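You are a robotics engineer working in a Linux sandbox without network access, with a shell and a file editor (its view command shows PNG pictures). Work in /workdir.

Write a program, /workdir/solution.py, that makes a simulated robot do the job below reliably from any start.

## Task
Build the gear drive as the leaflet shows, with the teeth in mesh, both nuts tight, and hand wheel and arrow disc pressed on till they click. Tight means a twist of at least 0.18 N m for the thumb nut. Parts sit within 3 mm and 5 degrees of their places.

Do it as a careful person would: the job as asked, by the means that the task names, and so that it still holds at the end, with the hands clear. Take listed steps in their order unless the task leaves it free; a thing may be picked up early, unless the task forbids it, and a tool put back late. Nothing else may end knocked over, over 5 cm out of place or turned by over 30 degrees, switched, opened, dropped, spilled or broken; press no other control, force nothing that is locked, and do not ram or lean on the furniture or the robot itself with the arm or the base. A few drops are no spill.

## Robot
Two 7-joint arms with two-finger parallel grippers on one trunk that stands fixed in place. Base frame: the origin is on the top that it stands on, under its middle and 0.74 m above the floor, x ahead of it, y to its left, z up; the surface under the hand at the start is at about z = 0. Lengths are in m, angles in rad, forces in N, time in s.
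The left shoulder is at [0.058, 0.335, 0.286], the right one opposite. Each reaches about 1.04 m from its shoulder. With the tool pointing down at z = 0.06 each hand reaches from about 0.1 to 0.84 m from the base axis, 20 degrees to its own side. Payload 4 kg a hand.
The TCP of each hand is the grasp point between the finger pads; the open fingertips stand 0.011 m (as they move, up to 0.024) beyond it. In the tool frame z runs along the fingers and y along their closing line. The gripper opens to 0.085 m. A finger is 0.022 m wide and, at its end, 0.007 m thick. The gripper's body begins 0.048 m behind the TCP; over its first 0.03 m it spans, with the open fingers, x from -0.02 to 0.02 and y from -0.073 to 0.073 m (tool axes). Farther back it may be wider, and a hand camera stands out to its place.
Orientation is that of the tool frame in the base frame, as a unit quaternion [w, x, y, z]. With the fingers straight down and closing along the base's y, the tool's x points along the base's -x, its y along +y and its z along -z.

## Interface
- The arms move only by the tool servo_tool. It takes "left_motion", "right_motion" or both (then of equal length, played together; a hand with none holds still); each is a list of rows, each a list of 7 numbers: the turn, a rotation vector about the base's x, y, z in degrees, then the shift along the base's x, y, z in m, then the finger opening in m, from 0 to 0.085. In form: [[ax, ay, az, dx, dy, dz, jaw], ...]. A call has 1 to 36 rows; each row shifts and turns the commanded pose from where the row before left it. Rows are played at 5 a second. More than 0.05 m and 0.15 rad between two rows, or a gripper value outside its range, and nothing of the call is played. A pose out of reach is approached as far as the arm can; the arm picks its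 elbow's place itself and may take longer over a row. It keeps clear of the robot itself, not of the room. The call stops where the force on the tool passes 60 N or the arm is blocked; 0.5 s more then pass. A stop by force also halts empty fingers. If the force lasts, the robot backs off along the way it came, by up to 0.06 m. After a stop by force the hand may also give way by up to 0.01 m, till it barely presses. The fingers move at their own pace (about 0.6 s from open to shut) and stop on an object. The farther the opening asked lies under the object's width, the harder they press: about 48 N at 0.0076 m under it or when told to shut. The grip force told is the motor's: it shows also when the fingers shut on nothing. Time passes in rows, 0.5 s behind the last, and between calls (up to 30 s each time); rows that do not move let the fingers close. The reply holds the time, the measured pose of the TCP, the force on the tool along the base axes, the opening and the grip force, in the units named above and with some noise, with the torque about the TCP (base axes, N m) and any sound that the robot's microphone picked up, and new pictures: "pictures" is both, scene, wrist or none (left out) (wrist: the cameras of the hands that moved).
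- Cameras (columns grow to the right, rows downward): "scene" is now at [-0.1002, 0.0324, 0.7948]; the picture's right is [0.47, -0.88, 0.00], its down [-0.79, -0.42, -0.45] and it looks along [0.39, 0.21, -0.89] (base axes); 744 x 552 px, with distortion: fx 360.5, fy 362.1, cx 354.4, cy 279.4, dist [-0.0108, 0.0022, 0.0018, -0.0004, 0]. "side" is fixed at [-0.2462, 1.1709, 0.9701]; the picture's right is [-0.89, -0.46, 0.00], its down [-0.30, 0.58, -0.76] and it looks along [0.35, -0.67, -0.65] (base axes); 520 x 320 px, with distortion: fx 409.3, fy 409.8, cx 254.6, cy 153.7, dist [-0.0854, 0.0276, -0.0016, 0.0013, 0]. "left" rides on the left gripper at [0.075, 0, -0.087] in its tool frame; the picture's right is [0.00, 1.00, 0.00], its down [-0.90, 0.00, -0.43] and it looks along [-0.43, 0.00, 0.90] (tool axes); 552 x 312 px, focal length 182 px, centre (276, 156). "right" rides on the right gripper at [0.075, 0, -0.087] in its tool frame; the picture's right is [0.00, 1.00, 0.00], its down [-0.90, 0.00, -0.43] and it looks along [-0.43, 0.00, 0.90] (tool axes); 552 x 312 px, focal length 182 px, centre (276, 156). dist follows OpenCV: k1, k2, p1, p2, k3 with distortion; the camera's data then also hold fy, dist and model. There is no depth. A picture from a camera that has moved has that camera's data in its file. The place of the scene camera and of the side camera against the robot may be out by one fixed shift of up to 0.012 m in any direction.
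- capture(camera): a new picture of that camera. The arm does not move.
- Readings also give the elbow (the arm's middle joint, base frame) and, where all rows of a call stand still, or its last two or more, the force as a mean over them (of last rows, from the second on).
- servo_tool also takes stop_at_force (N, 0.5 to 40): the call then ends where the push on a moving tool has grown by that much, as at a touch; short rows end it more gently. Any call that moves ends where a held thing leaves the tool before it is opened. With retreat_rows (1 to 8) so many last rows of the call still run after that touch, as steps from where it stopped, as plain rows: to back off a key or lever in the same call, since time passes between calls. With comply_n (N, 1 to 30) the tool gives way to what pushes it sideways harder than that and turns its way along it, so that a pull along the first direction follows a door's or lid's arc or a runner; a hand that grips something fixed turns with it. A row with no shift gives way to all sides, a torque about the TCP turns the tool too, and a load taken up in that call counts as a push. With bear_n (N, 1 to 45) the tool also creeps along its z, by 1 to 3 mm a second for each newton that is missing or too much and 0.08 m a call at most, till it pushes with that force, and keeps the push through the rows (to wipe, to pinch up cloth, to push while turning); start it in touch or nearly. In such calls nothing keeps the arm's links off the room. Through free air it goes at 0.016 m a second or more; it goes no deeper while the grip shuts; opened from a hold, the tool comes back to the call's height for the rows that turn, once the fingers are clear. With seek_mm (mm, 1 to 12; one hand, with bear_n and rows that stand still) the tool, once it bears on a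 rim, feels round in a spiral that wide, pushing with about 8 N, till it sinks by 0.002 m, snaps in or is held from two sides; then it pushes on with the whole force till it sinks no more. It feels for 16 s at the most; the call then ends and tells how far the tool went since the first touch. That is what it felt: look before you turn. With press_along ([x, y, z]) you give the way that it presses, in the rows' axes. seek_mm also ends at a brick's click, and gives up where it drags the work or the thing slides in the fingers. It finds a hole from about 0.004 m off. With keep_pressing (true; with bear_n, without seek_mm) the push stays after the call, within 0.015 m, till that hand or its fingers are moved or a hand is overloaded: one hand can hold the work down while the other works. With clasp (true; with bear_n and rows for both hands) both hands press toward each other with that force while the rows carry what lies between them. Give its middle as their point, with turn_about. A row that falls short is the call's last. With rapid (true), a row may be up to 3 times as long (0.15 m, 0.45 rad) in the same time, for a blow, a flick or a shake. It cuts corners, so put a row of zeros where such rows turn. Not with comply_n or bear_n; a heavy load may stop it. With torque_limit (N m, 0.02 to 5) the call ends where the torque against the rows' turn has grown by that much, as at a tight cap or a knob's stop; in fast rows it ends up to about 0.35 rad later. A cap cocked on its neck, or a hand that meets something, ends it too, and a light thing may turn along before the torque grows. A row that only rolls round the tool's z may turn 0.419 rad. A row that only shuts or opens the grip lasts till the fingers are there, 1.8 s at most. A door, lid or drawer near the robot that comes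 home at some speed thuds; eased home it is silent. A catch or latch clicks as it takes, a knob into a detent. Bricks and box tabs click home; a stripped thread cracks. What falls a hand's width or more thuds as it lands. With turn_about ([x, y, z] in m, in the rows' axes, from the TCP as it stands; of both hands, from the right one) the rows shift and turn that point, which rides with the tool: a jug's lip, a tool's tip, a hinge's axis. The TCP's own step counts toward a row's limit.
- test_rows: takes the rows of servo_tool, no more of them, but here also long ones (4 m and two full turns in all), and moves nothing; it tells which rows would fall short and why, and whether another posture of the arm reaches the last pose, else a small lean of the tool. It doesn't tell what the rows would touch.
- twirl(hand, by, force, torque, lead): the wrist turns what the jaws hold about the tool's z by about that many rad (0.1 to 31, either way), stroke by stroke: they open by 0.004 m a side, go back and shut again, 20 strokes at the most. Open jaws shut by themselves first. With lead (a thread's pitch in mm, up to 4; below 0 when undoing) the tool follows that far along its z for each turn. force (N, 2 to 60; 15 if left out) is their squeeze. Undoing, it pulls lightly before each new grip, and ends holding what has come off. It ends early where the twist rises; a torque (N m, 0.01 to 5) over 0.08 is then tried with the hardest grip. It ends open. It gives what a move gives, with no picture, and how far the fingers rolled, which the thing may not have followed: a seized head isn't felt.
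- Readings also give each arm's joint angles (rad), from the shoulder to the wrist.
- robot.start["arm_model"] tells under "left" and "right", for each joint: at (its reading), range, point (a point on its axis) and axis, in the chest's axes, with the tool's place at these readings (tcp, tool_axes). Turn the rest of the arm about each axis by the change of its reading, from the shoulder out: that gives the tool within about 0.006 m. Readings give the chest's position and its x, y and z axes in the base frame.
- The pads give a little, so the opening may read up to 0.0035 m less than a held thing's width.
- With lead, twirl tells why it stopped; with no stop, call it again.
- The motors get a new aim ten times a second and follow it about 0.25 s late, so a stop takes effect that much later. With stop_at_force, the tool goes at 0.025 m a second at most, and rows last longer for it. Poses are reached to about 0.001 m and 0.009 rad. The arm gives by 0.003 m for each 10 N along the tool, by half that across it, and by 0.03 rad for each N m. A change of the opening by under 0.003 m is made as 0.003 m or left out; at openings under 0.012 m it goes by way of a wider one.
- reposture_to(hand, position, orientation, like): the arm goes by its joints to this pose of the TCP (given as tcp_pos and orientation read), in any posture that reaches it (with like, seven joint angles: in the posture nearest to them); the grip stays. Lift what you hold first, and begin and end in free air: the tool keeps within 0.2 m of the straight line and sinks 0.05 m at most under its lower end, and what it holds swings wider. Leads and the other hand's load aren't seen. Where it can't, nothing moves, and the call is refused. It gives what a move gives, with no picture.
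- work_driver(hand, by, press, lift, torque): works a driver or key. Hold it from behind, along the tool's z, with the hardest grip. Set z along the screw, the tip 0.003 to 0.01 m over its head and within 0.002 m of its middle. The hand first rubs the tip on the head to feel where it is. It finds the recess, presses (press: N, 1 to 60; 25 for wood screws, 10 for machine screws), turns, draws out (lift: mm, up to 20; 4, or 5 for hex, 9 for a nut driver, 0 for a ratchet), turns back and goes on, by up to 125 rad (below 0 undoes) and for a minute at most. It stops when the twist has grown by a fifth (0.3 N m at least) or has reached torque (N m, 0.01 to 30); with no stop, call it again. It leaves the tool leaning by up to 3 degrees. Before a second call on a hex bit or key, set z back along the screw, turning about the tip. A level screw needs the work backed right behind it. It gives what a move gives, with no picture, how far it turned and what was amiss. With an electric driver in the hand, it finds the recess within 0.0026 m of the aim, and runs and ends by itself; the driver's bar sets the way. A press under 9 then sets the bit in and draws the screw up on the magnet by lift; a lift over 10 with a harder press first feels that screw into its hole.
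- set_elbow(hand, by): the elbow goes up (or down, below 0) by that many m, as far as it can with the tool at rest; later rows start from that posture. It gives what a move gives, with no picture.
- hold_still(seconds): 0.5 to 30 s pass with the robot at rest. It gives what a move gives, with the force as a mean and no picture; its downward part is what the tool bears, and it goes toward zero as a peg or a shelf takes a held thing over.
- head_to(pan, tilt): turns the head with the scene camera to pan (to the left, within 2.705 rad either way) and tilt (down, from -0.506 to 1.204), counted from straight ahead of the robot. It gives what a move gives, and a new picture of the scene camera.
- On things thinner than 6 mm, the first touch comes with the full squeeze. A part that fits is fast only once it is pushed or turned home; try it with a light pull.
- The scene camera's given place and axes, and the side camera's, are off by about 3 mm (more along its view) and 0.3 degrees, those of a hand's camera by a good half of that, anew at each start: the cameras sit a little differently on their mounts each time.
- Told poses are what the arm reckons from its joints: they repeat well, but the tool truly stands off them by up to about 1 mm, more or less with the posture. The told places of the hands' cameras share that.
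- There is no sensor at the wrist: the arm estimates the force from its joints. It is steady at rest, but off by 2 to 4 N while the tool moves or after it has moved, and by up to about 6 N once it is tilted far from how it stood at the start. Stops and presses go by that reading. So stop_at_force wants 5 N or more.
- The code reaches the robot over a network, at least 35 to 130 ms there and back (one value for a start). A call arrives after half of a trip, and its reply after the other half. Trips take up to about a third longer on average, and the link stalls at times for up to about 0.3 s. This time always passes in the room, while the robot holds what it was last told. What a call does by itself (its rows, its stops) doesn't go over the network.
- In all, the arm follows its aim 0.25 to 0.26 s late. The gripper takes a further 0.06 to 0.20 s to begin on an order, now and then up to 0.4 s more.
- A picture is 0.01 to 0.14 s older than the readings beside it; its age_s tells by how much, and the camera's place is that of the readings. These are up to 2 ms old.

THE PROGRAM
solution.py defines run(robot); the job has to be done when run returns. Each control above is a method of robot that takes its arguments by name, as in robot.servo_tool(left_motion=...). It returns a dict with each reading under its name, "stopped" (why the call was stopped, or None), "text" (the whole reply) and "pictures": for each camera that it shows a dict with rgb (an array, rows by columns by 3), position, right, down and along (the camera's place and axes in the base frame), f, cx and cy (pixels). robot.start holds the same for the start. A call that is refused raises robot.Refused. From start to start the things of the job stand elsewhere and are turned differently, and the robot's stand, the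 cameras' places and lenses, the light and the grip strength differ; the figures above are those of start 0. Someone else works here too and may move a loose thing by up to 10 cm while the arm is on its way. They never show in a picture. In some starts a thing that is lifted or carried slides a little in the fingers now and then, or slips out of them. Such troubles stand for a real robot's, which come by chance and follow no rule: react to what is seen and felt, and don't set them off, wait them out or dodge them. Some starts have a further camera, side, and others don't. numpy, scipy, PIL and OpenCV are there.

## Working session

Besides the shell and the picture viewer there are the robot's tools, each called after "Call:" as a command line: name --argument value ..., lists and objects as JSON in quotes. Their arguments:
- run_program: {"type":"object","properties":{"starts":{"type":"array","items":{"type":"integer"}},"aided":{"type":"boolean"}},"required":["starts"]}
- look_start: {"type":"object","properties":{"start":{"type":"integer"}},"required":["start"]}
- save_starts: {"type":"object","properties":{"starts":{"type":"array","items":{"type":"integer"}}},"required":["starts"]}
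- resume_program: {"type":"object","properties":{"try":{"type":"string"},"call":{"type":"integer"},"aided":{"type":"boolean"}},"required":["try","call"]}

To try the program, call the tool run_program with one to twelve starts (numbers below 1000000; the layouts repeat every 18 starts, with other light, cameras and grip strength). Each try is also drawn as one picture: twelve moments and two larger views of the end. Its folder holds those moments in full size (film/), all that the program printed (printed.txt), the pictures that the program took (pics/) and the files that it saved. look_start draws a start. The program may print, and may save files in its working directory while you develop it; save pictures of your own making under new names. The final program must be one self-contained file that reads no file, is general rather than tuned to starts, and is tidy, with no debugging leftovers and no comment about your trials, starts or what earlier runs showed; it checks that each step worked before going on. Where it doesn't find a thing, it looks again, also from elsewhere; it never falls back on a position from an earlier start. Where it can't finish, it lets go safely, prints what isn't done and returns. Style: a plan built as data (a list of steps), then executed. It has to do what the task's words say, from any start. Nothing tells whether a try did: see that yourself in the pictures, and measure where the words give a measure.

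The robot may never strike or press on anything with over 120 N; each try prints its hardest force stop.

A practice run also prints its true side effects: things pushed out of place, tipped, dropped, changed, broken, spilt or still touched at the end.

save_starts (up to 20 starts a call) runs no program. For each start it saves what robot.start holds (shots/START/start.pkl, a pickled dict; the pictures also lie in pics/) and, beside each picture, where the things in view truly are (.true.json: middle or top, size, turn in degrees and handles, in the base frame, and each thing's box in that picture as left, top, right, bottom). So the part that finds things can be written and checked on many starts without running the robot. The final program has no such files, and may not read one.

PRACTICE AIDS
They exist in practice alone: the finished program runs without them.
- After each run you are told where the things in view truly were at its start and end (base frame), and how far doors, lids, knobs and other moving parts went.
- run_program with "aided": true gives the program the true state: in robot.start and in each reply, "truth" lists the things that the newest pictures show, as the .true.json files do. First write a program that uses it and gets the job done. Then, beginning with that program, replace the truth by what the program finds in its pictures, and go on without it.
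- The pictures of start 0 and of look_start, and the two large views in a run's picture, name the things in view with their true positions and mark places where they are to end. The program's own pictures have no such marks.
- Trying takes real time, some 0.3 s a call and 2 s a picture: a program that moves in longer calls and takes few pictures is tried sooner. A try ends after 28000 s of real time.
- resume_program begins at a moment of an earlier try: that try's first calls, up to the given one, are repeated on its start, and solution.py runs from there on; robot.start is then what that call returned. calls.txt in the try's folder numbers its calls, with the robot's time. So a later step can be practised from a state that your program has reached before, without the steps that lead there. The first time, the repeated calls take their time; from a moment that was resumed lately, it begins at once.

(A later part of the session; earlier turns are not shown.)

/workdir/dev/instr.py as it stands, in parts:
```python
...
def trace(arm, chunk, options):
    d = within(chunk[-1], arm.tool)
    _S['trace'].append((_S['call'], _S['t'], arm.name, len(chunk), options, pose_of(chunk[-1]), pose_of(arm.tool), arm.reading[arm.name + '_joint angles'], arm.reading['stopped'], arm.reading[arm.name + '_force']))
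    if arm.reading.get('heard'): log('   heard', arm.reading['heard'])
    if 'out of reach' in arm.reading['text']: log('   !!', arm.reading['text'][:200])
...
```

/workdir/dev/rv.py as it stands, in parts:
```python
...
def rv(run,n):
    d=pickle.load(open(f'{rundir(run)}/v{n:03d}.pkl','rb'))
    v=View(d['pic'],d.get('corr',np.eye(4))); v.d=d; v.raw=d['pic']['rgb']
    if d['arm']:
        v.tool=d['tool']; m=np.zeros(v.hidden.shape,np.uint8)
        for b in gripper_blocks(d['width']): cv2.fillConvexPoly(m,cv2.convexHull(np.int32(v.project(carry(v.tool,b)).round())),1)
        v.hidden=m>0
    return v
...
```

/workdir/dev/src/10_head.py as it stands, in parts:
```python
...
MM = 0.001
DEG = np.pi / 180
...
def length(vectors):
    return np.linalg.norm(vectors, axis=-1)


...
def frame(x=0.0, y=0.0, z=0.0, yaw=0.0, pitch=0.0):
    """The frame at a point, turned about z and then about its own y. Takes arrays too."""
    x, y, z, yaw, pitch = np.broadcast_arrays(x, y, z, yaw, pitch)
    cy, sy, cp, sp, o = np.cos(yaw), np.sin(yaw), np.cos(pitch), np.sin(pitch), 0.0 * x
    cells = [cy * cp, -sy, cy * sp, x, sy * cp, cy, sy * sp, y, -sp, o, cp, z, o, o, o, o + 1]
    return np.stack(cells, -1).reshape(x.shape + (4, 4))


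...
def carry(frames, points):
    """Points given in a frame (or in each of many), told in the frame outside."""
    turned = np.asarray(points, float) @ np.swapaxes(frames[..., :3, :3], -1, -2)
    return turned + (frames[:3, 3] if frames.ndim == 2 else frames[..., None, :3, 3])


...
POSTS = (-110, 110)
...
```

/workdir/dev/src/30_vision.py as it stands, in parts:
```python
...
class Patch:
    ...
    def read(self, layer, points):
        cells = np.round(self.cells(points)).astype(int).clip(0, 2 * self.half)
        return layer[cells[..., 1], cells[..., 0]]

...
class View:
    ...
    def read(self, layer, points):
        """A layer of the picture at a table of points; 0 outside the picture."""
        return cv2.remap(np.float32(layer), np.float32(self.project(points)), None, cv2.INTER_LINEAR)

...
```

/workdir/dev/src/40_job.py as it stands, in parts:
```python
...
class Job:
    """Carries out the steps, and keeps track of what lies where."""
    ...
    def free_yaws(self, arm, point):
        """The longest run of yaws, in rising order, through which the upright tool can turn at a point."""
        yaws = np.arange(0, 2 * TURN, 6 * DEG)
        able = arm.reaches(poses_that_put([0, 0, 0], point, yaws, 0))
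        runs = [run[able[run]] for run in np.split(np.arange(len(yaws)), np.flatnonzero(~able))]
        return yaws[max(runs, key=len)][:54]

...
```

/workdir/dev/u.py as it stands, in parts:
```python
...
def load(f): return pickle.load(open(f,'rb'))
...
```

```bash
cd /workdir && tail -42 runs/008_start14/solution.py | cut -c1-200; grep -E "^(turn|lift|back|pre)" runs/008_start14/printed.txt | cut -c1-175 | tail -32; cat dev/base.py | head -30 | cut -c1-160
```

```text
        d=s.move(h,[*xy,z],TR(yaw),stop_at_force=8); s.say(h,'down',d)
        s.dz(h,0,1,max(0,w-0.008),t='close')
        s.dz(h,0.12-z,4,t='lift')
    def place(s,h,xy,top,zt,w,yaw,name):
        z=zt+tip(w)
        s.go(h,[*xy,0.12],yaw); s.move(h,[*xy,top+tip(w)+0.008],TR(yaw));s.move(h,[*xy,top+tip(w)+0.008],TR(yaw)); s.say(h,'over'); s.snap(h,f's{s.n:02d}held')
        for k in range(1):
            d=s.move(h,[*xy,z-0.003],TR(yaw+k*0.052),step=0.004,stop_at_force=7); s.say(h,'insert',d)
            e=s.pose(h)[0][2]-z; print('   above seat',e)
            break
            s.dz(h,0.004); s.dz(h,0,rot=3)
        s.dz(h,0,1,w+0.012,t='open'); s.dz(h,0.13-z,4); s.snap(h,f's{s.n:02d}done'); print(s.truth(name),s.truth('bed')); s.n+=1
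def run(robot):
    g=X(robot); r=np.radians
    by=r(9); B=lambda x:np.array([0.3258,0.0123])+x*np.array([np.cos(by),np.sin(by)])
    h='left'
    g.dz(h,0.05,2)
    for name,xy,w,x in (('wheel',[0.364,-0.245],0.048,-0.06),('disc',[0.286,-0.226],0.042,0.06)):
        g.pick(h,xy,0.007,w,r(90))
        g.go(h,[*B(x),0.12],by); g.move(h,[*B(x),0.069+tip(w)],TR(by)); g.snap(h,name+'held')
        g.dz(h,-0.02,10,stop_at_force=6,t=name); print(g.truth(name))
        for f in (10,15,20,25,30,40):
            d=g.dz(h,0,5,bear_n=f,t=f'bear{f}'); print(g.truth(name))
            if 'click' in d['text']: print(d['text'][-300:]); break
        g.dz(h,0,3,t='rest')
        g.dz(h,0.004,4,stop_at_force=5,t='pull'); print(g.truth(name),g.truth('bed'))
        g.dz(h,-0.006,4,stop_at_force=5)
        g.dz(h,0,1,w+0.012,t='open'); g.dz(h,0.05,2); g.snap(h,name+'done'); g.n+=1
    g.pick(h,[0.191,-0.214],0.005,0.026,r(0)) if 0 else None
    g.pick(h,[0.190,-0.214],0.005,0.026,r(0))
    z=0.061+0.005+tip(0.026)
    g.go(h,[*B(-0.11),0.12],r(100));g.go(h,[*B(-0.11),0.12],r(200)); g.move(h,[*B(-0.11),z+0.004],TR(r(200))); g.snap(h,'nutheld')
    g.dz(h,-0.02,10,stop_at_force=6); print(g.truth('nut'))
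    for i in range(12):
        d=g.dz(h,-0.00064,10,rot=-230,t='turn',torque_limit=0.2); print(g.truth('nut')[0],g.last[h+'_joint angles'])
        if d['stopped'] and i>7: break
        g.dz(h,0,1,0.036,t='lift'); 
        y=(r(200)-g.yaw(h))%(2*np.pi)
        g.dz(h,0,10,rot=np.degrees(y) if y<4.1 else 0,t='back'); g.dz(h,0,1,0.02,t='lift')
    g.dz(h,0,1,0.0)
    for i in range(14):
        d=g.dz(h,0,1,rot=-2,t='tight'); print(g.truth('nut')[0],g.truth('bed'))
lift       t=608.0 p=[217.7  -5.9  82.8] yaw=-29.4 z=[ 0.005 -0.003] F=[1.0, -0.4, -0.7] T=[0.19, 0.15, -0.06] w=0.0363 g=0.1  
back       t=611.4 p=[216.9  -5.9  83.3] yaw=-159.5 z=[-0.006 -0.003] F=[2.2, -1.2, 1.2] T=[0.31, 0.3, -0.01] w=0.0363 g=0.1  
lift       t=612.6 p=[217.6  -4.9  83.3] yaw=-159.6 z=[-0.007  0.003] F=[1.8, 3.4, 1.3] T=[0.1, 0.23, 0.09] w=0.0257 g=27.6  
turn       t=616.0 p=[217.3  -4.9  82.4] yaw=-30.1 z=[-0.003 -0.003] F=[-3.4, 4.0, 1.4] T=[0.15, -0.04, 0.0] w=0.0257 g=28.1  
lift       t=617.8 p=[217.4  -5.   82.5] yaw=-30.5 z=[ 0.001 -0.002] F=[1.1, -1.2, 0.9] T=[0.3, 0.11, -0.01] w=0.0363 g=0.0  
back       t=621.4 p=[217.7  -5.7  81.9] yaw=-159.4 z=[-0.004 -0.003] F=[0.8, 3.0, 0.0] T=[-0.29, 0.11, -0.03] w=0.0363 g=0.0  
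lift       t=622.9 p=[217.6  -5.2  81.9] yaw=-159.4 z=[-0.006 -0.003] F=[-0.1, 3.2, 1.3] T=[-0.22, 0.0, -0.03] w=0.0257 g=28.4  
turn       t=627.5 p=[217.2  -4.7  80.8] yaw=-29.4 z=[0. 0.] F=[-1.4, 2.7, -0.8] T=[0.25, 0.34, 0.0] w=0.0257 g=28.4  
lift       t=628.9 p=[217.3  -4.8  80.8] yaw=-29.7 z=[-0.001 -0.002] F=[1.3, 0.0, 0.1] T=[0.05, 0.19, -0.05] w=0.0355 g=0.1  
back       t=632.3 p=[217.4  -5.6  80.9] yaw=-159.2 z=[-0.006 -0.003] F=[3.0, 0.6, -0.1] T=[0.15, 0.39, -0.01] w=0.0355 g=0.0  
lift       t=634.0 p=[217.   -4.9  80.6] yaw=-159.7 z=[-0.006  0.001] F=[1.2, 2.8, 0.9] T=[0.31, 0.39, -0.07] w=0.0261 g=28.0  
turn       t=638.9 p=[217.1  -5.5  79.9] yaw=-29.8 z=[ 0.005 -0.003] F=[-1.7, 4.9, 2.0] T=[0.06, 0.0, 0.09] w=0.0257 g=28.1  
lift       t=639.9 p=[217.3  -5.8  80. ] yaw=-29.8 z=[ 0.005 -0.003] F=[1.3, 2.1, 1.4] T=[-0.09, 0.16, 0.03] w=0.0355 g=0.1  
back       t=643.4 p=[217.9  -5.5  79.6] yaw=-159.3 z=[-0.006 -0.001] F=[2.3, -0.1, -0.9] T=[0.12, 0.28, 0.09] w=0.0355 g=0.0  
lift       t=645.1 p=[217.5  -5.2  79.7] yaw=-160.0 z=[-0.006  0.001] F=[1.8, -0.2, -0.4] T=[0.19, 0.32, 0.01] w=0.0261 g=28.4  
turn       t=648.5 p=[216.9  -4.8  79.3] yaw=-30.3 z=[ 0.002 -0.001] F=[-2.3, 2.5, 1.0] T=[0.36, 0.21, -0.05] w=0.0261 g=28.5  
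lift       t=650.3 p=[217.   -4.9  79.4] yaw=-30.6 z=[ 0.002 -0.001] F=[2.2, -0.3, -0.3] T=[0.25, 0.29, -0.07] w=0.0359 g=0.1  
back       t=653.8 p=[217.3  -5.7  78.6] yaw=-158.9 z=[-0.004 -0.001] F=[0.4, 1.4, 1.0] T=[-0.07, 0.06, 0.0] w=0.0359 g=0.1  
lift       t=655.5 p=[217.5  -4.8  78.7] yaw=-159.0 z=[-0.004  0.001] F=[2.9, 4.5, 1.5] T=[-0.04, 0.33, -0.11] w=0.0257 g=28.5  
turn       t=662.3 p=[216.8  -4.7  77.8] yaw=-29.4 z=[0. 0.] F=[-2.6, 3.9, -0.6] T=[0.21, 0.28, 0.02] w=0.0257 g=28.5  
lift       t=664.1 p=[217.1  -4.8  77.8] yaw=-29.7 z=[0.001 0.002] F=[0.9, 1.3, -2.0] T=[0.03, 0.09, -0.01] w=0.0355 g=0.1  
back       t=668.3 p=[218.6  -4.6  77.6] yaw=-159.6 z=[-0.006  0.001] F=[1.1, 0.1, 0.6] T=[0.17, 0.04, 0.04] w=0.0355 g=0.0  
lift       t=669.9 p=[218.1  -4.4  77.7] yaw=-159.4 z=[-0.002  0.002] F=[1.7, -0.3, 0.3] T=[0.37, 0.19, 0.0] w=0.0257 g=28.3  
turn       t=673.4 p=[216.7  -4.8  76.9] yaw=-30.0 z=[ 0.001 -0.002] F=[-7.6, 3.3, 0.7] T=[0.18, 0.07, 0.09] w=0.0257 g=28.7  
lift       t=676.2 p=[215.6  -5.8  76.8] yaw=-29.7 z=[0. 0.] F=[1.8, 1.0, 0.6] T=[0.14, 0.29, -0.13] w=0.0355 g=0.1  
back       t=679.7 p=[217.4  -5.5  76.6] yaw=-159.6 z=[0.002 0.   ] F=[2.0, 2.9, 0.3] T=[-0.24, 0.14, 0.08] w=0.0355 g=0.0  
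lift       t=681.4 p=[217.2  -5.1  76.9] yaw=-159.7 z=[0.002 0.002] F=[2.4, 4.7, 0.7] T=[-0.1, 0.25, 0.0] w=0.0261 g=28.6  
turn       t=684.9 p=[217.4  -5.   76.1] yaw=-30.0 z=[ 0.001 -0.002] F=[1.1, 3.9, -0.2] T=[0.16, 0.38, 0.03] w=0.0261 g=28.1  
lift       t=685.9 p=[218.   -5.3  75.7] yaw=-29.8 z=[ 0.003 -0.003] F=[3.3, 0.6, -1.1] T=[0.04, 0.5, -0.03] w=0.0359 g=0.2  
back       t=689.4 p=[217.4  -5.9  75.7] yaw=-160.1 z=[-0.002  0.002] F=[1.4, 0.9, 0.6] T=[-0.01, 0.11, 0.1] w=0.0359 g=0.0  
lift       t=691.1 p=[217.1  -5.4  75.6] yaw=-160.0 z=[-0.004  0.001] F=[0.4, 0.7, -0.2] T=[0.17, 0.01, 0.11] w=0.0261 g=28.1  
turn       t=693.9 p=[217.2  -5.5  75.4] yaw=41.0 z=[0.004 0.001] F=[3.3, 2.2, -1.7] T=[0.02, 0.5, -0.15] w=0.0257 g=27.4 stopped in row 8 (left hand): the torque grew by the 
import numpy as np, cv2, pickle
from scipy.spatial.transform import Rotation as Rot
DOWN=np.diag([-1.,1.,-1.])
def Rz(a): return Rot.from_euler('z',a).as_matrix()
def Ry(a): return Rot.from_euler('y',a).as_matrix()
CAMP=np.array([0.075,0,-0.087]); CAMA=np.array([-0.432,0,0.902])
class Rig:
    def __init__(s,robot):
        s.r=robot; s.last=dict(robot.start); s.jaw={h:min(0.085,s.last[h+'_width']) for h in('left','right')}; s.n=0
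    def upd(s,d):
        s.last.update(d); return d
    def pose(s,h):
        q=s.last[h+'_orientation']
        return np.array(s.last[h+'_tcp_pos'],float),Rot.from_quat([q[1],q[2],q[3],q[0]]).as_matrix()
    def rows(s,h,p=None,R=None,jaw=None,step=0.04,astep=0.13):
        p0,R0=s.pose(h)
        d=np.zeros(3) if p is None else np.array(p)-p0
        rv=np.zeros(3) if R is None else Rot.from_matrix(R@R0.T).as_rotvec()
        if jaw is not None: s.jaw[h]=jaw
        n=int(max(1,np.ceil(np.linalg.norm(d)/step),np.ceil(np.linalg.norm(rv)/astep)))
        return [[*map(float,np.degrees(rv)/n),*map(float,d/n),s.jaw[h]]]*n
    def servo(s,h,rows,**k):
        for i in range(0,len(rows),36):
            d=s.upd(s.r.servo_tool(**{h+'_motion':rows[i:i+36]},**k))
            if d['stopped']: break
        return d
    def move(s,h,p=None,R=None,jaw=None,step=0.04,**k):
        return s.servo(h,s.rows(h,p,R,jaw,step),**k)
    def snap(s,h,name):
        d=s.upd(s.r.capture(camera=h)); pic=d['pictures'][h]
```

```bash
cd /workdir && cat > dev/track.py <<'E'
import sys,pickle,glob,numpy as np
run=sys.argv[1]; pat=sys.argv[2:] ; last={}
for f in sorted(glob.glob(f'/workdir/runs/{run}/v*.pkl')):
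    d=pickle.load(open(f,'rb'))
    for t in d['truth']:
        if any(p in t['name'] for p in pat):
            cur=(*np.round(np.array(t['centre'])*1000).astype(int).tolist(),t['yaw'],t['tilt'])
            if last.get(t['name'])!=cur: print(f[-7:-4],d['who'][-2:],t['name'][:30],cur)
            last[t['name']]=cur
E
for s in 10 12 5 1 13; do echo "-- $s"; python dev/track.py 012_start$s bed; done; python - <<'E'
import pickle
d=pickle.load(open('/workdir/runs/012_start12/v001.pkl','rb'))
for t in d['truth']: print(t['name'],t['centre'],t.get('size'),t['yaw'],t['tilt'])
E
```

```text
-- 10
001 ['scene'] gear drive bed (283, 49, 31, 159.0, 0)
062 ['do', 'tighten'] gear drive bed (294, 33, 31, -172.0, 0)
-- 12
001 ['scene'] gear drive bed (306, -159, 31, 7.0, 0)
064 ['do', 'tighten'] gear drive bed (318, -139, 31, -4.0, 0)
-- 5
001 ['scene'] gear drive bed (264, 44, 31, -170.0, 0)
063 ['mount', 'inspect'] gear drive bed (264, 45, 31, -169.0, 0)
065 ['tighten', 'inspect'] gear drive bed (263, 45, 31, -169.0, 0)
070 ['<lambda>', 'slide_on'] gear drive bed (263, 45, 31, -170.0, 0)
074 ['tighten', 'inspect'] gear drive bed (262, 47, 31, -171.0, 0)
-- 1
001 ['scene'] gear drive bed (253, -28, 31, -91.0, 0)
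060 ['tighten', 'inspect'] gear drive bed (252, -27, 31, -91.0, 0)
070 ['tighten', 'inspect'] gear drive bed (253, -27, 31, -91.0, 0)
-- 13
001 ['scene'] gear drive bed (303, -161, 31, -13.0, 0)
069 ['tighten', 'inspect'] gear drive bed (304, -160, 31, -13.0, 0)
gear drive bed [0.306, -0.159, 0.031] [0.26, 0.09, 0.061] 7.0 0
red pinion [0.415, 0.23, 0.03] [0.034, 0.034, 0.049] -90.0 0
yellow double gear [0.33, 0.15, 0.015] [0.054, 0.054, 0.019] -90.0 0
green double gear [0.325, 0.232, 0.015] [0.054, 0.054, 0.019] -90.0 0
blue gear [0.415, 0.152, 0.02] [0.054, 0.054, 0.029] -90.0 0
short spacer [0.155, 0.124, 0.005] [0.018, 0.018, 0.01] -162.0 0
short spacer [0.125, 0.222, 0.005] [0.018, 0.018, 0.01] 139.0 0
tall spacer [0.081, 0.167, 0.01] [0.018, 0.018, 0.02] -28.0 0
bridge bar [0.345, -0.396, 0.016] [0.246, 0.026, 0.006] 0.0 0
thumb nut [0.113, -0.252, 0.008] [0.026, 0.026, 0.015] 138.0 0
thumb nut [0.24, -0.293, 0.013] [0.026, 0.026, 0.015] 101.0 0
orange hand wheel [0.408, -0.329, 0.02] [0.048, 0.048, 0.03] 49.0 0
black arrow disc [0.324, -0.271, 0.011] [0.042, 0.042, 0.012] 138.0 0Traceback (most recent call last):
  File "<stdin>", line 3, in <module>
KeyError: 'yaw'
```

```bash
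cd /workdir && python - <<'E'
import pickle,numpy as np
np.set_printoptions(precision=1, suppress=True, linewidth=200)
for run,a,b in (('012_start10',259,300),('012_start5',336,380)):
    T=pickle.load(open(f'runs/{run}/trace.pkl','rb'))
    print(run)
    for c,t,arm,n,opt,aim,tool,q,st,F in T:
        if a<=c<=b and (c-a)%2==0: print(c,n,f'{aim[2]*1000:.1f}',(tool-aim)[:3]*1000,np.degrees((tool-aim)[3:]),F,(st or '')[:200])
T=pickle.load(open(f'runs/012_start10/trace.pkl','rb'))
print({(s[8] or '')[15:] for s in T})
E
```

```text
012_start10
263 8 81.8 [-0.7 -0.7  0.2] [0.1 0.2] [-0.9, -0.4, 1.3] 
265 15 81.0 [-0.8  1.3 -0.3] [-0.   0.2] [-3.1, 1.8, 0.3] 
267 15 81.0 [-0.4 -0.2 -0.7] [-0.2  0.1] [-1.0, -0.2, -0.1] 
269 15 80.1 [-0.1  1.2 -1. ] [-0.5 -0.1] [-1.4, 1.1, 0.1] 
271 15 80.1 [-0.5 -0.  -1.2] [-0.2  0.3] [-0.9, 0.4, 1.4] 
273 15 79.3 [ 0.1  0.8 -2. ] [-0.4  0.2] [1.5, 0.8, 1.0] 
275 15 79.3 [-0.5 -0.2 -1.6] [-0.4  0.1] [-1.1, -0.1, 0.2] 
277 15 78.4 [ 0.1  0.9 -2.7] [-0.3  0.2] [0.7, 1.7, 0.3] 
279 15 78.4 [-0.6 -0.4 -2.5] [-0.  0.] [1.0, -1.3, 0.0] 
281 15 77.6 [ 0.1  0.7 -2.6] [-0.5  0.1] [1.3, 0.9, 0.3] 
283 15 77.6 [-0.7 -0.3 -3.1] [-0.4  0. ] [-0.6, -0.4, 0.2] 
285 15 76.8 [ 0.   0.7 -3.7] [-0.5  0.2] [-1.0, 2.6, 0.3] 
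287 15 76.8 [-1. -0. -3.] [-0.1  0. ] [0.0, -0.5, 0.3] 
289 15 75.9 [-0.5  1.  -2.9] [-0.6 -0. ] [-0.6, 0.7, 2.1] 
291 15 75.9 [-1.2 -0.3 -3.6] [-0.1  0.2] [-0.4, 0.5, 0.3] 
293 2 75.9 [-0.3 -0.2 -2.7] [-0.2  0.2] [-1.4, -0.3, 3.8] 
295 2 75.9 [-0.6  0.1 -3.6] [-0.1  0.2] [-0.5, -0.9, 0.0] 
297 15 75.8 [-0.8  1.2 -3.4] [-0.3 -0.2] [-1.0, 3.3, 3.4] 
299 15 75.8 [ 0.1 -0.3 -3.6] [-0.1  0.1] [-0.1, -1.9, 1.1] 
012_start5
336 6 81.8 [ 0.9  0.5 -0.7] [-0.2  0.3] [0.0, -0.1, 0.9] 
340 1 81.8 [ 0.2 -0.4 -0.2] [0.  0.3] [0.2, 0.8, 1.9] 
342 1 81.0 [-0.2  0.4 -0.1] [-0.2 -0.1] [-0.6, 0.6, 0.7] 
344 1 81.0 [-0.4 -0.1 -1.2] [0.  0.3] [-2.7, 1.1, 2.1] 
346 1 80.1 [ 0.4 -0.2 -1.1] [0.  0.2] [-1.0, -0.3, 0.5] 
348 1 80.1 [-0.6 -0.  -1.6] [-0.2  0. ] [-1.9, 0.9, 1.5] 
350 1 79.3 [ 0.1 -0.3 -1.8] [-0.2 -0.1] [0.1, -0.6, -0.3] 
352 1 79.3 [-1.1  0.4 -2.1] [0.  0.2] [-3.2, 0.0, 2.2] 
354 1 78.4 [-0.1 -0.4 -2.3] [-0.2  0.1] [-0.8, 0.3, 1.4] 
356 1 78.4 [-1.   0.3 -2.6] [0.  0.2] [-3.5, 0.2, 3.2] 
358 1 77.6 [-0.2 -0.1 -2.8] [ 0.1 -0.2] [-1.0, 0.6, 0.0] 
360 1 77.6 [-1.4  0.5 -2.9] [ 0.2 -0.2] [-4.3, 1.6, 3.1] 
362 1 76.8 [-0.  -0.4 -3.5] [ 0.2 -0.2] [1.3, -0.1, 0.4] 
364 1 76.8 [-1.4  0.5 -3.1] [-0.1 -0.1] [-2.4, 1.2, 1.4] 
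366 1 75.9 [-0.   1.3 -3.5] [ 0.1 -0.4] [-0.3, 0.4, 1.2] 
368 1 75.9 [-2.2  0.1 -3.1] [-0.2 -0.1] [-2.5, 1.1, 4.1] 
370 1 75.8 [ 0.6  0.7 -2.7] [0.  0.3] [-1.2, 0.1, 0.7] 
372 1 75.8 [-1.9  0.3 -3.6] [0. 0.] [-3.2, 0.2, 2.1] 
374 1 75.8 [-2.2  0.5 -3.6] [ 0.7 -0.1] [-0.9, 0.4, 0.4] 
376 1 75.8 [-2.   0.7 -3. ] [-0.3 -0.1] [-4.8, 0.8, 4.4] 
378 1 75.8 [-2.5  0.3 -3. ] [0.6 0.2] [1.0, -0.4, 0.0] 
{'', "13 (right hand): the force on the tool changed by as much as was asked; the commanded pose now lies on the row's line, as far along as the tool got", "14 (right hand): the force on the tool changed by as much as was asked; the commanded pose now lies on the row's line, as far along as the tool got", "5 (left hand): the force on the tool changed by as much as was asked; the commanded pose now lies on the row's line, as far along as the tool got", "10 (left hand): the force on the tool changed by as much as was asked; the commanded pose now lies on the row's line, as far along as the tool got", "12 (right hand): the force on the tool changed by as much as was asked; the commanded pose now lies on the row's line, as far along as the tool got", "6 (left hand): the force on the tool changed by as much as was asked; the commanded pose now lies on the row's line, as far along as the tool got", '15 (left hand): the held thing left the tool; the commanded pose is now the measured one', "6 (right hand): the force on the tool changed by as much as was asked; the commanded pose now lies on the row's line, as far along as the tool got", '2 (left hand): the torque grew by the amount asked; the commanded pose is now the measured one', "8 (right hand): the force on the tool changed by as much as was asked; the commanded pose now lies on the row's line, as far along as the tool got", "7 (right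 hand): the force on the tool changed by as much as was asked; the commanded pose now lies on the row's line, as far along as the tool got", "3 (left hand): the force on the tool changed by as much as was asked; the commanded pose now lies on the row's line, as far along as the tool got", "14 (left hand): the force on the tool changed by as much as was asked; the commanded pose now lies on the row's line, as far along as the tool got", "9 (right hand): the force on the tool changed by as much as was asked; the commanded pose now lies on the row's line, as far along as the tool got"}
```

```bash
cd /workdir && cat > /tmp/a.py <<'E'
exec(open('dev/rv.py').read())
import json
class R: pass
for s in range(18):
    r=R(); r.start=pickle.load(open(f'shots/{s}/start.pkl','rb'))
    job=Job(r)
    T=json.load(open(glob.glob(f'shots/{s}/pics/*scene*.true.json')[0]))
    T=T if isinstance(T,list) else T['things']
    t=[t for t in T if 'bed' in t['name']][0]
    bed=frame(*t['centre'][:2],0,t['yaw']*DEG)
    out=f"{s:2d} bed {t['centre'][:2]} {t['yaw']:6}"
    for x in POSTS:
        p=carry(bed,[x*MM,0,0.076])
        out+=f" | {np.int32(p[:2]*1000)} "+' '.join(f"{a.name[0]} d{length(p[:2]-a.shoulder[:2]):.3f} n{len(job.free_yaws(a,p)):2d}" for a in job.arms)
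    print(out, [ (t['name'][:8],np.round(t.get('centre',t.get('top')),2).tolist()) for t in T if 'leaflet' in t['name']])
E
python /tmp/a.py
```

```text
 0 bed [0.303, 0.323] -154.0 | [401 371] l d0.344 n53 r d0.780 n 0 | [204 274] l d0.154 n 0 r d0.622 n37 []
 1 bed [0.253, -0.028]  -91.0 | [254  81] l d0.315 n54 r d0.456 n53 | [ 251 -137] l d0.505 n54 r d0.271 n54 [('gear dri', [0.6, -0.03, 0.13])]
 2 bed [0.28, 0.299]   -2.0 | [170 302] l d0.113 n 0 r d0.642 n 0 | [389 295] l d0.332 n53 r d0.707 n54 [('gear dri', [0.6, 0.27, 0.13])]
 3 bed [0.247, 0.044] -171.0 | [355  61] l d0.400 n53 r d0.490 n53 | [138  26] l d0.313 n14 r d0.365 n14 [('gear dri', [0.59, 0.05, 0.13])]
 4 bed [0.284, 0.111]  -38.0 | [197 178] l d0.204 n 0 r d0.527 n54 | [370  43] l d0.423 n53 r d0.486 n54 [('gear dri', [0.6, 0.08, 0.13])]
 5 bed [0.264, 0.044] -170.0 | [372  63] l d0.411 n53 r d0.502 n54 | [155  24] l d0.320 n21 r d0.368 n21 [('gear dri', [0.6, -0.06, 0.13])]
 6 bed [0.365, 0.247]   18.0 | [260 213] l d0.232 n 0 r d0.579 n54 | [469 280] l d0.413 n53 r d0.736 n 0 [('gear dri', [0.55, 0.05, 0.13])]
 7 bed [0.253, 0.032] -174.0 | [362  43] l d0.417 n53 r d0.481 n54 | [143  20] l d0.321 n15 r d0.360 n15 [('gear dri', [0.53, 0.03, 0.13])]
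 8 bed [0.385, 0.304]  -32.0 | [291 362] l d0.234 n 0 r d0.730 n 0 | [478 245] l d0.427 n53 r d0.712 n 0 [('gear dri', [0.5, 0.0, 0.13])]
 9 bed [0.196, 0.069]  171.0 | [304  51] l d0.370 n53 r d0.453 n54 | [87 86] l d0.245 n 0 r d0.417 n15 [('gear dri', [0.55, 0.03, 0.13])]
10 bed [0.283, 0.049]  159.0 | [385   9] l d0.457 n54 r d0.471 n54 | [180  88] l d0.270 n54 r d0.435 n54 [('gear dri', [0.6, -0.02, 0.13])]
11 bed [0.271, 0.047]    0.0 | [161  47] l d0.300 n54 r d0.390 n54 | [381  47] l d0.428 n53 r d0.495 n54 [('gear dri', [0.6, 0.08, 0.13])]
12 bed [0.306, -0.159]    7.0 | [ 196 -172] l d0.521 n54 r d0.209 n 0 | [ 415 -145] l d0.594 n53 r d0.400 n54 [('gear dri', [0.6, -0.05, 0.13])]
13 bed [0.303, -0.161]  -13.0 | [ 195 -136] l d0.486 n54 r d0.237 n 0 | [ 410 -185] l d0.623 n54 r d0.379 n54 [('gear dri', [0.59, -0.12, 0.13])]
14 bed [0.326, 0.012]    9.0 | [217  -5] l d0.370 n53 r d0.361 n54 | [434  29] l d0.480 n54 r d0.519 n54 [('gear dri', [0.6, -0.08, 0.13])]
15 bed [0.338, -0.145]  -13.0 | [ 230 -120] l d0.482 n54 r d0.271 n54 | [ 445 -169] l d0.631 n54 r d0.417 n53 [('gear dri', [0.6, -0.11, 0.13])]
16 bed [0.317, 0.247]  -61.0 | [263 343] l d0.204 n 0 r d0.703 n53 | [370 150] l d0.358 n53 r d0.572 n54 [('gear dri', [0.55, 0.06, 0.13])]
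17 bed [0.296, -0.16]  161.0 | [ 400 -195] l d0.626 n54 r d0.366 n54 | [ 191 -124] l d0.473 n54 r d0.245 n 0 [('gear dri', [0.6, -0.12, 0.13])]
```

```bash
cd /workdir && awk '/== mount the short spacer at -20/{f=1} /== mount the green/{f=0} f' runs/012_start2/printed.txt | grep -v -E "no route|test_rows" | cut -c1-150 | head -70; python dev/track.py 012_start2 tray 2>&1 | tail -12
```

```text
[  208 c136 p37] == mount the short spacer at -20 mm
[  208 c136 p37]    hits 0.6 [(0.74, 177, 549), (0.67, 195, 479), (0.47, 18, 39), (0.43, 3, 41), (0.43, 348, 261)]
[  208 c136 p37]    elbow right [-0.197, 0.295, 1.007, 1.674, -0.253, 1.319, 0.286]
[  226 c142 p37]    at right [202.6 456.3 120. ] [288. -25.] cost 1.56 intr 0.000
[  226 c143 p38]    near [(0.83, 194, 481, 2), (0.81, 194, 481, 2)]
[  226 c143 p38]    resting level 0.0 flat 0.95 free 0.96 lean 0.6 [ 0.  -0.  -0.9]
[  229 c145 p38]    at right [206.4 444.5  51.2] [288. -45.] cost 13.89 intr 0.000
[  229 c146 p39]    again [-0.1 -0.1] share 0.71
[  229 c146 p39]    resting level 0.0 flat 0.82 free 0.87 lean 3.2 [ 0.1  0.4 -0.4]
[  229 c146 p39]    vs truth [ 0.2 -0.4  0. ] spin 0.0 lean 0/0 foot 0.0
mount the short spacer at -20 mm: the fingers did not close on the short spacer
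[  233 c149 p39] == mount the short spacer at -20 mm
[  237 c152 p39]    at right [200.9 458.9 120. ] [288. -25.] cost 1.13 intr 0.000
[  237 c153 p40]    near [(0.84, 185, 504, 2)]
[  237 c153 p40]    resting level 0.0 flat 0.95 free 0.97 lean 2.3 [-0.1  0.2 -0.2]
[  240 c155 p40]    at right [200.2 459.5  40.7] [288. -60.] cost 13.77 intr 0.000
[  240 c156 p41]    again [-0.2 -0.9] share 0.75
[  240 c156 p41]    resting level 0.0 flat 0.74 free 0.82 lean 1.3 [-0.   0.7 -1.5]
[  240 c156 p41]    vs truth [ 0.3 -0.5  0. ] spin -0.0 lean 0/0 foot 0.0
mount the short spacer at -20 mm: the fingers did not close on the short spacer
[  247 c159 p41] == mount the short spacer at -20 mm
[  251 c162 p41]    at right [200.6 455.9 120. ] [288. -25.] cost 1.33 intr 0.000
[  251 c163 p42]    near [(0.8, 169, 529, 2)]
[  251 c163 p42]    resting level 0.0 flat 0.72 free 0.89 lean 14.6 [-0.9  2.1 -1. ]
[  253 c165 p42]    at right [181.2 495.4  52.9] [288. -45.] cost 15.66 intr 0.000
[  253 c166 p43]    again [-0.2 -0.4] share 0.72
[  253 c166 p43]    resting level 0.0 flat 0.70 free 0.85 lean 14.9 [-0.7  2.5 -1.4]
[  253 c166 p43]    resting level 0.0 flat 0.70 free 0.86 lean 15.5 [-0.9  2.8 -1.9]
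[  256 c168 p43]    at right [182.4 496.2  51.3] [290.6 -45.5] cost 15.78 intr 0.000
[  256 c169 p44]    again [-0.1  0.3] share 0.79
[  256 c169 p44]    resting level 0.0 flat 0.71 free 0.84 lean 17.4 [-1.3  3.  -1.7]
[  256 c169 p44]    vs truth [-1.   0.8 -2. ] spin 0.0 lean 17/0 foot 0.0
mount the short spacer at -20 mm: the fingers did not close on the short spacer
[  262 c173 p44] == mount the short spacer at -20 mm
[  281 c179 p44]    at left [224.4 490.1 140. ] [324.   0.] cost 0.33 intr 0.000
[  281 c180 p45]    near [(0.81, 159, 551, 2)]
[  281 c180 p45]    resting level 0.0 flat 0.88 free 0.95 lean 4.0 [-0.   0.6 -1. ]
[  287 c182 p45]    at left [171.4 551.2  61.6] [180.  15.] cost 1.12 intr 0.000
[  287 c183 p46]    again [ 0.7 -0.5] share 0.69
[  287 c183 p46]    resting level 0.0 flat 0.71 free 0.76 lean 2.7 [-0.   0.3 -0.5]
[  287 c183 p46]    vs truth [0.6 0.1 0. ] spin -0.0 lean 0/0 foot 0.0
[  290 c186 p47]    grip [ 3.7  0.  27.5] [ 3.3  0.  27.6] w 0.018 share 0.46
[  295 c189 p47]    at left [264.1 299.5  89.5] [177.8  14.9] cost 0.66 intr 0.000
[  295 c190 p48]    grip check [ 1.4 -0.2 -0.4] 0.0 w 0.018 share 0.62 slid [ 0.4 -0.   1.1] 0.63
[  295 c190 p48]    vs truth [-0.8 -0.1 -0.1] spin 0.0 lean 0/0 foot 0.061
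mount the short spacer at -20 mm: the short spacer has slipped in the fingers
[  295 c190 p48] == mount the short spacer at -20 mm
[  299 c193 p48]    at left [403.9 175.   62.5] [179.8  14.9] cost -0.19 intr 0.000
[  319 c202 p49]    at right [360.9 230.1 137.9] [126.   0.] cost 0.17 intr 0.000
[  319 c203 p50]    near [(0.84, 401, 175, 2), (0.8, 401, 175, 2)]
[  319 c203 p50]    resting level 0.0 flat 0.97 free 0.98 lean 1.0 [-0.1  0.1 -0. ]
[  321 c205 p50]    at right [401.8 175.5  60.8] [126.   0.] cost 0.00 intr 0.000
[  321 c206 p51]    again [ 0.5 -0.5] share 0.75
[  321 c206 p51]    resting level 0.0 flat 0.77 free 0.86 lean 1.9 [-0.4  0.5 -1.4]
[  321 c206 p51]    vs truth [ 0.  -0.7  0. ] spin 0.0 lean 0/0 foot 0.0
[  324 c209 p52]    grip [-1.1  0.  26.4] [-0.2  0.5 26.4] w 0.0175 share 0.59
[  329 c212 p52]    at right [260.4 300.2  88.4] [178.5  -0.2] cost 0.14 intr 0.000
[  329 c213 p53]    grip check [-0.  -0.1  0. ] 0.0 w 0.0175 share 0.55 slid [-0.1 -0.1  0.1] 0.57
[  329 c213 p53]    vs truth [ 0.2 -0.2 -0.7] spin -0.0 lean 0/0 foot 0.063
[  329 c213 p53]    bed check [-0.1 -0.2] -0.12 share 0.54
[  333 c215 p53]    lowered gap -0.7 [0.3 0.2]
[  335 c218 p54]    inspect [ 0.1  0.3 -0.6] -0.0 share 0.70
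[  335 c218 p54]    vs truth [ 0.3 -0.1 -0.6] spin 0.0 lean 0/0 foot 0.031
001 ['scene'] gear tray (330, 540, 6, -90.0, 0)
004 ['find_bed', 'look_at'] fittings tray (345, 10, 7, -90.0, 0)
040 ['find', 'look_at'] gear tray (322, 538, 6, -91.0, 0)
042 ['find', 'look_at'] gear tray (311, 537, 6, -91.0, 0)
045 ['find', 'look_at'] gear tray (297, 536, 6, -90.0, 0)
```

View /workdir/runs/012_start2/film.png

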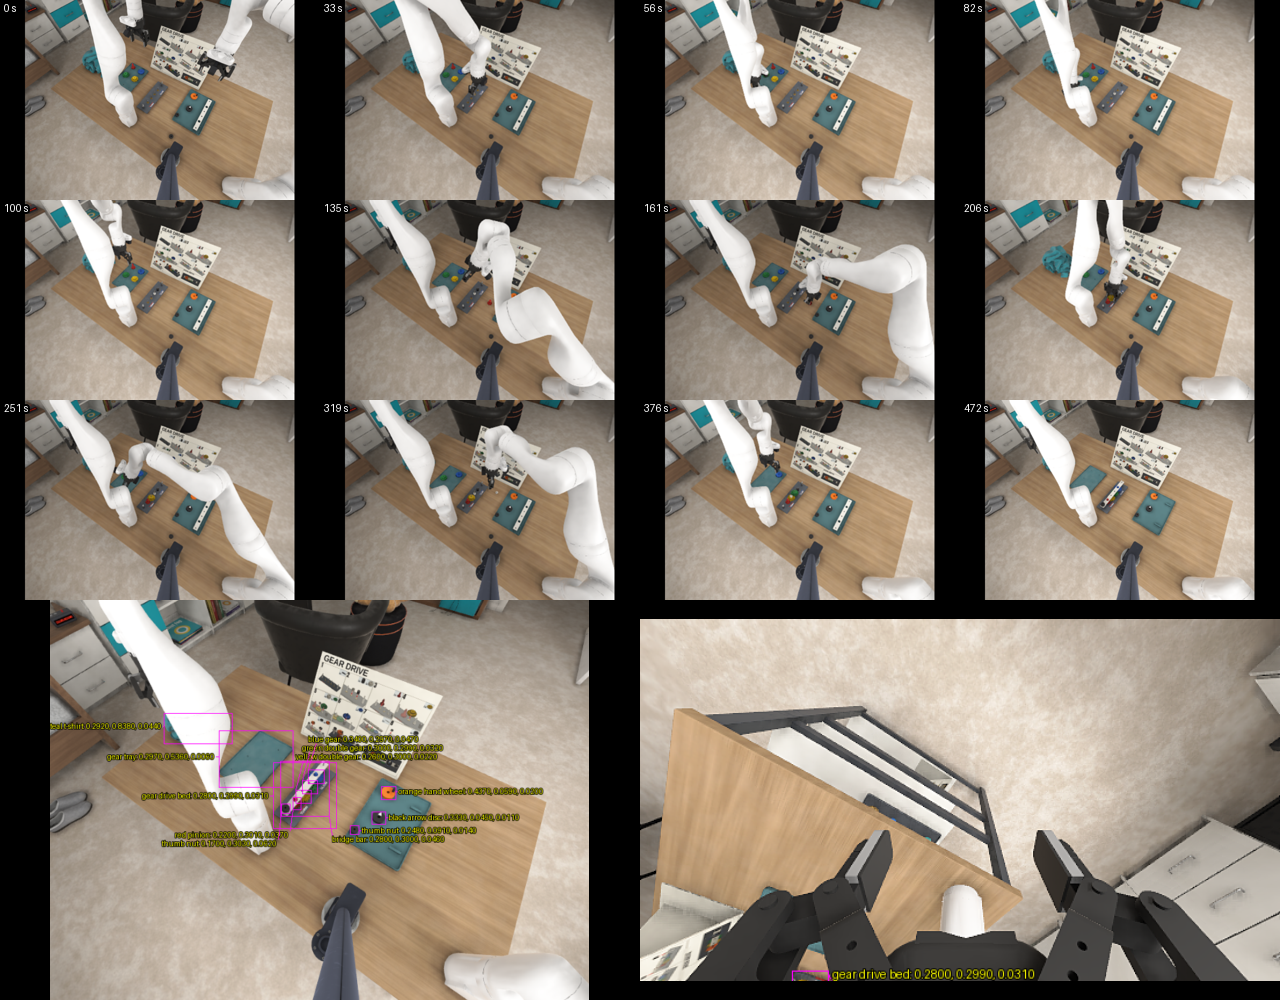

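```bash
cd /workdir && f(){ grep -v -E "no route|test_rows|resting" runs/012_start$1/printed.txt | grep -m1 -B$3 -A$4 "$2" | cut -c1-150; echo; }; f 9 "has slipped" 6 4; f 4 "did not close" 5 8;  f 5 "did not close on the arrow" 5 3; f 13 "does not go down" 56 2 | grep -v -E "vs truth|bed check" | cut -c1-110 | awk 'NR<16 || NR%5==0'
```

```text
[  227 c136 p38]    again [-0.1 -0. ] share 0.65
[  227 c136 p38]    vs truth [-0.  -0.6  0. ] spin 0.0 lean 0/0 foot 0.005
[  230 c139 p39]    grip [-3.8  0.  25.7] [-4.2  0.3 25.7] w 0.0175 share 0.53
[  235 c142 p39]    at right [219.9  65.9  87.7] [531.2   0. ] cost 0.08 intr 0.000
[  235 c143 p40]    grip check [-1.5 -0.3  0. ] 0.0 w 0.0175 share 0.48 slid [ 0.1  0.  -2.3] 0.52
[  235 c143 p40]    vs truth [-0.3 -0.3 -2.6] spin 0.0 lean 1/1 foot 0.064
mount the short spacer at -20 mm: the short spacer has slipped in the fingers
[  235 c143 p40] == mount the short spacer at -20 mm
[  239 c146 p40]    at right [204.2 -74.7  60.7] [180.1   0. ] cost -0.29 intr 0.000
[  258 c154 p41]    at left [ 178.6 -139.2  137.3] [252.   0.] cost 0.14 intr 0.000
[  258 c155 p42]    near [(0.88, 200, -73, 2), (0.85, 201, -73, 2)]

[   56 c31 p8]    at right [256.3 338.9 140. ] [342.   0.] cost 0.27 intr 0.000
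[   56 c32 p9]    near [(0.82, 194, 354, 2), (0.77, 244, 339, 2)]
[   58 c34 p9]    at right [203.1 350.9  65.1] [342. -15.] cost 7.63 intr 0.000
[   58 c35 p10]    again [ 0.4 -0.2] share 0.72
[   58 c35 p10]    vs truth [-0.3 -0.4  0. ] spin -0.0 lean 0/0 foot 0.0
mount the short spacer at +20 mm: the fingers did not close on the short spacer
[   63 c38 p10] == mount the short spacer at +20 mm
[   66 c41 p10]    at right [258.5 331.9 140. ] [342.   0.] cost 0.13 intr 0.000
[   66 c42 p11]    near [(0.86, 192, 348, 2), (0.78, 245, 339, 2)]
[   68 c44 p11]    at right [201.8 345.5  65.1] [342. -15.] cost 5.62 intr 0.000
[   68 c45 p12]    again [0.2 0.3] share 0.67
[   68 c45 p12]    vs truth [-0.8  0.4  0. ] spin 0.0 lean 0/0 foot 0.0
[   71 c48 p13]    grip [-7.8  0.  30.4] [-7.8  0.  30.4] w 0.0175 share 0.44
[   76 c51 p13]    at right [300.2  98.9  93.4] [-37.6 -15.3] cost 0.06 intr 0.000

[ 1120 c609 p132]    at left [ 241.5 -210.6  140. ] [180.   0.] cost 0.16 intr 0.000
[ 1120 c610 p133]    near [(0.87, 300, -219, 2)]
[ 1124 c612 p133]    at left [ 305.6 -228.9   70. ] [120.3  15. ] cost 1.60 intr 0.000
[ 1124 c613 p134]    again [ 0.8 -0.5] share 0.64
[ 1124 c613 p134]    vs truth [0.9 0.2 0. ] spin 1.1 lean 0/0 foot 0.005
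mount the arrow disc at +60 mm: the fingers did not close on the arrow disc
[ 1129 c616 p134] == mount the arrow disc at +60 mm
[ 1146 c622 p134]    at right [267.   15.3 133.3] [-80.8   0. ] cost 0.44 intr 0.000
[ 1146 c623 p135]    bed [215.3  40.9   0.1] -172.26855905181716 0.14841140706792613 [np.float32(-0.15269367), np.float32(0.16176666)]

[  196 c117 p21]    at right [ 245.9 -147.6   86.7] [-12.6   0. ] cost 0.02 intr 0.000
[  196 c118 p22]    grip check [0.1 0.  0. ] 0.1 w 0.0148 share 0.54 slid [-0.4  0.   1. ] 0.58
[  200 c120 p22]    lowered gap -0.3 [ 0.  -0.4]
[  203 c123 p23]    inspect [ 0.2 -0.   0.3] 0.4 share 0.68
[  203 c123 p23] == mount the yellow double gear at -20 mm
[  203 c123 p23]    hits 0.6 [(0.96, 337, 98)]
[  208 c125 p23]    at right [401.9  77.1 140.1] [342.   0.] cost 0.15 intr 0.000
[  208 c126 p24]    near [(0.97, 329, 99, 2)]
[  211 c128 p24]    at right [330.3  99.3  61.4] [306.   0.] cost 0.15 intr 0.000
[  211 c129 p25]    again [-0.6  0.3] share 0.82
[  215 c132 p26]    grip [-0.1  0.  21.3] [ 0.3 -0.5 21.3] w 0.0536 share 0.78
[  220 c135 p26]    at right [ 284.1 -156.4   83.3] [-6.2 -0.1] cost 0.24 intr 0.000
[  220 c136 p27]    grip check [0.6 0.1 0. ] 0.1 w 0.0536 share 0.30 slid [-0.2 -0.  -7.7] 0.77
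[  224 c138 p27]    lowered gap 6.2 [ 0.2 -0.5]
[  226 c139 p27]    lowered gap 6.0 [-0.1 -0.7]
[  236 c149 p28]    lowered gap 39.3 [ 0.7 -0.2]
[  246 c157 p29]    grip check [ 0.1 -0.   0. ] 0.1 w 0.0536 share 0.76 slid [-0.  -0.   0.1] 0.77
[  258 c166 p29]    lowered gap 6.1 [-0.6 -0. ]
[  269 c175 p30]    lowered gap 6.1 [-0.4  0.3]
[  280 c184 p31]    lowered gap 6.2 [-0.1 -0.4]
[  290 c192 p31]    at right [400.2 -49.4  48.5] [ 0.2 -0.1] cost -0.29 intr 0.000
```

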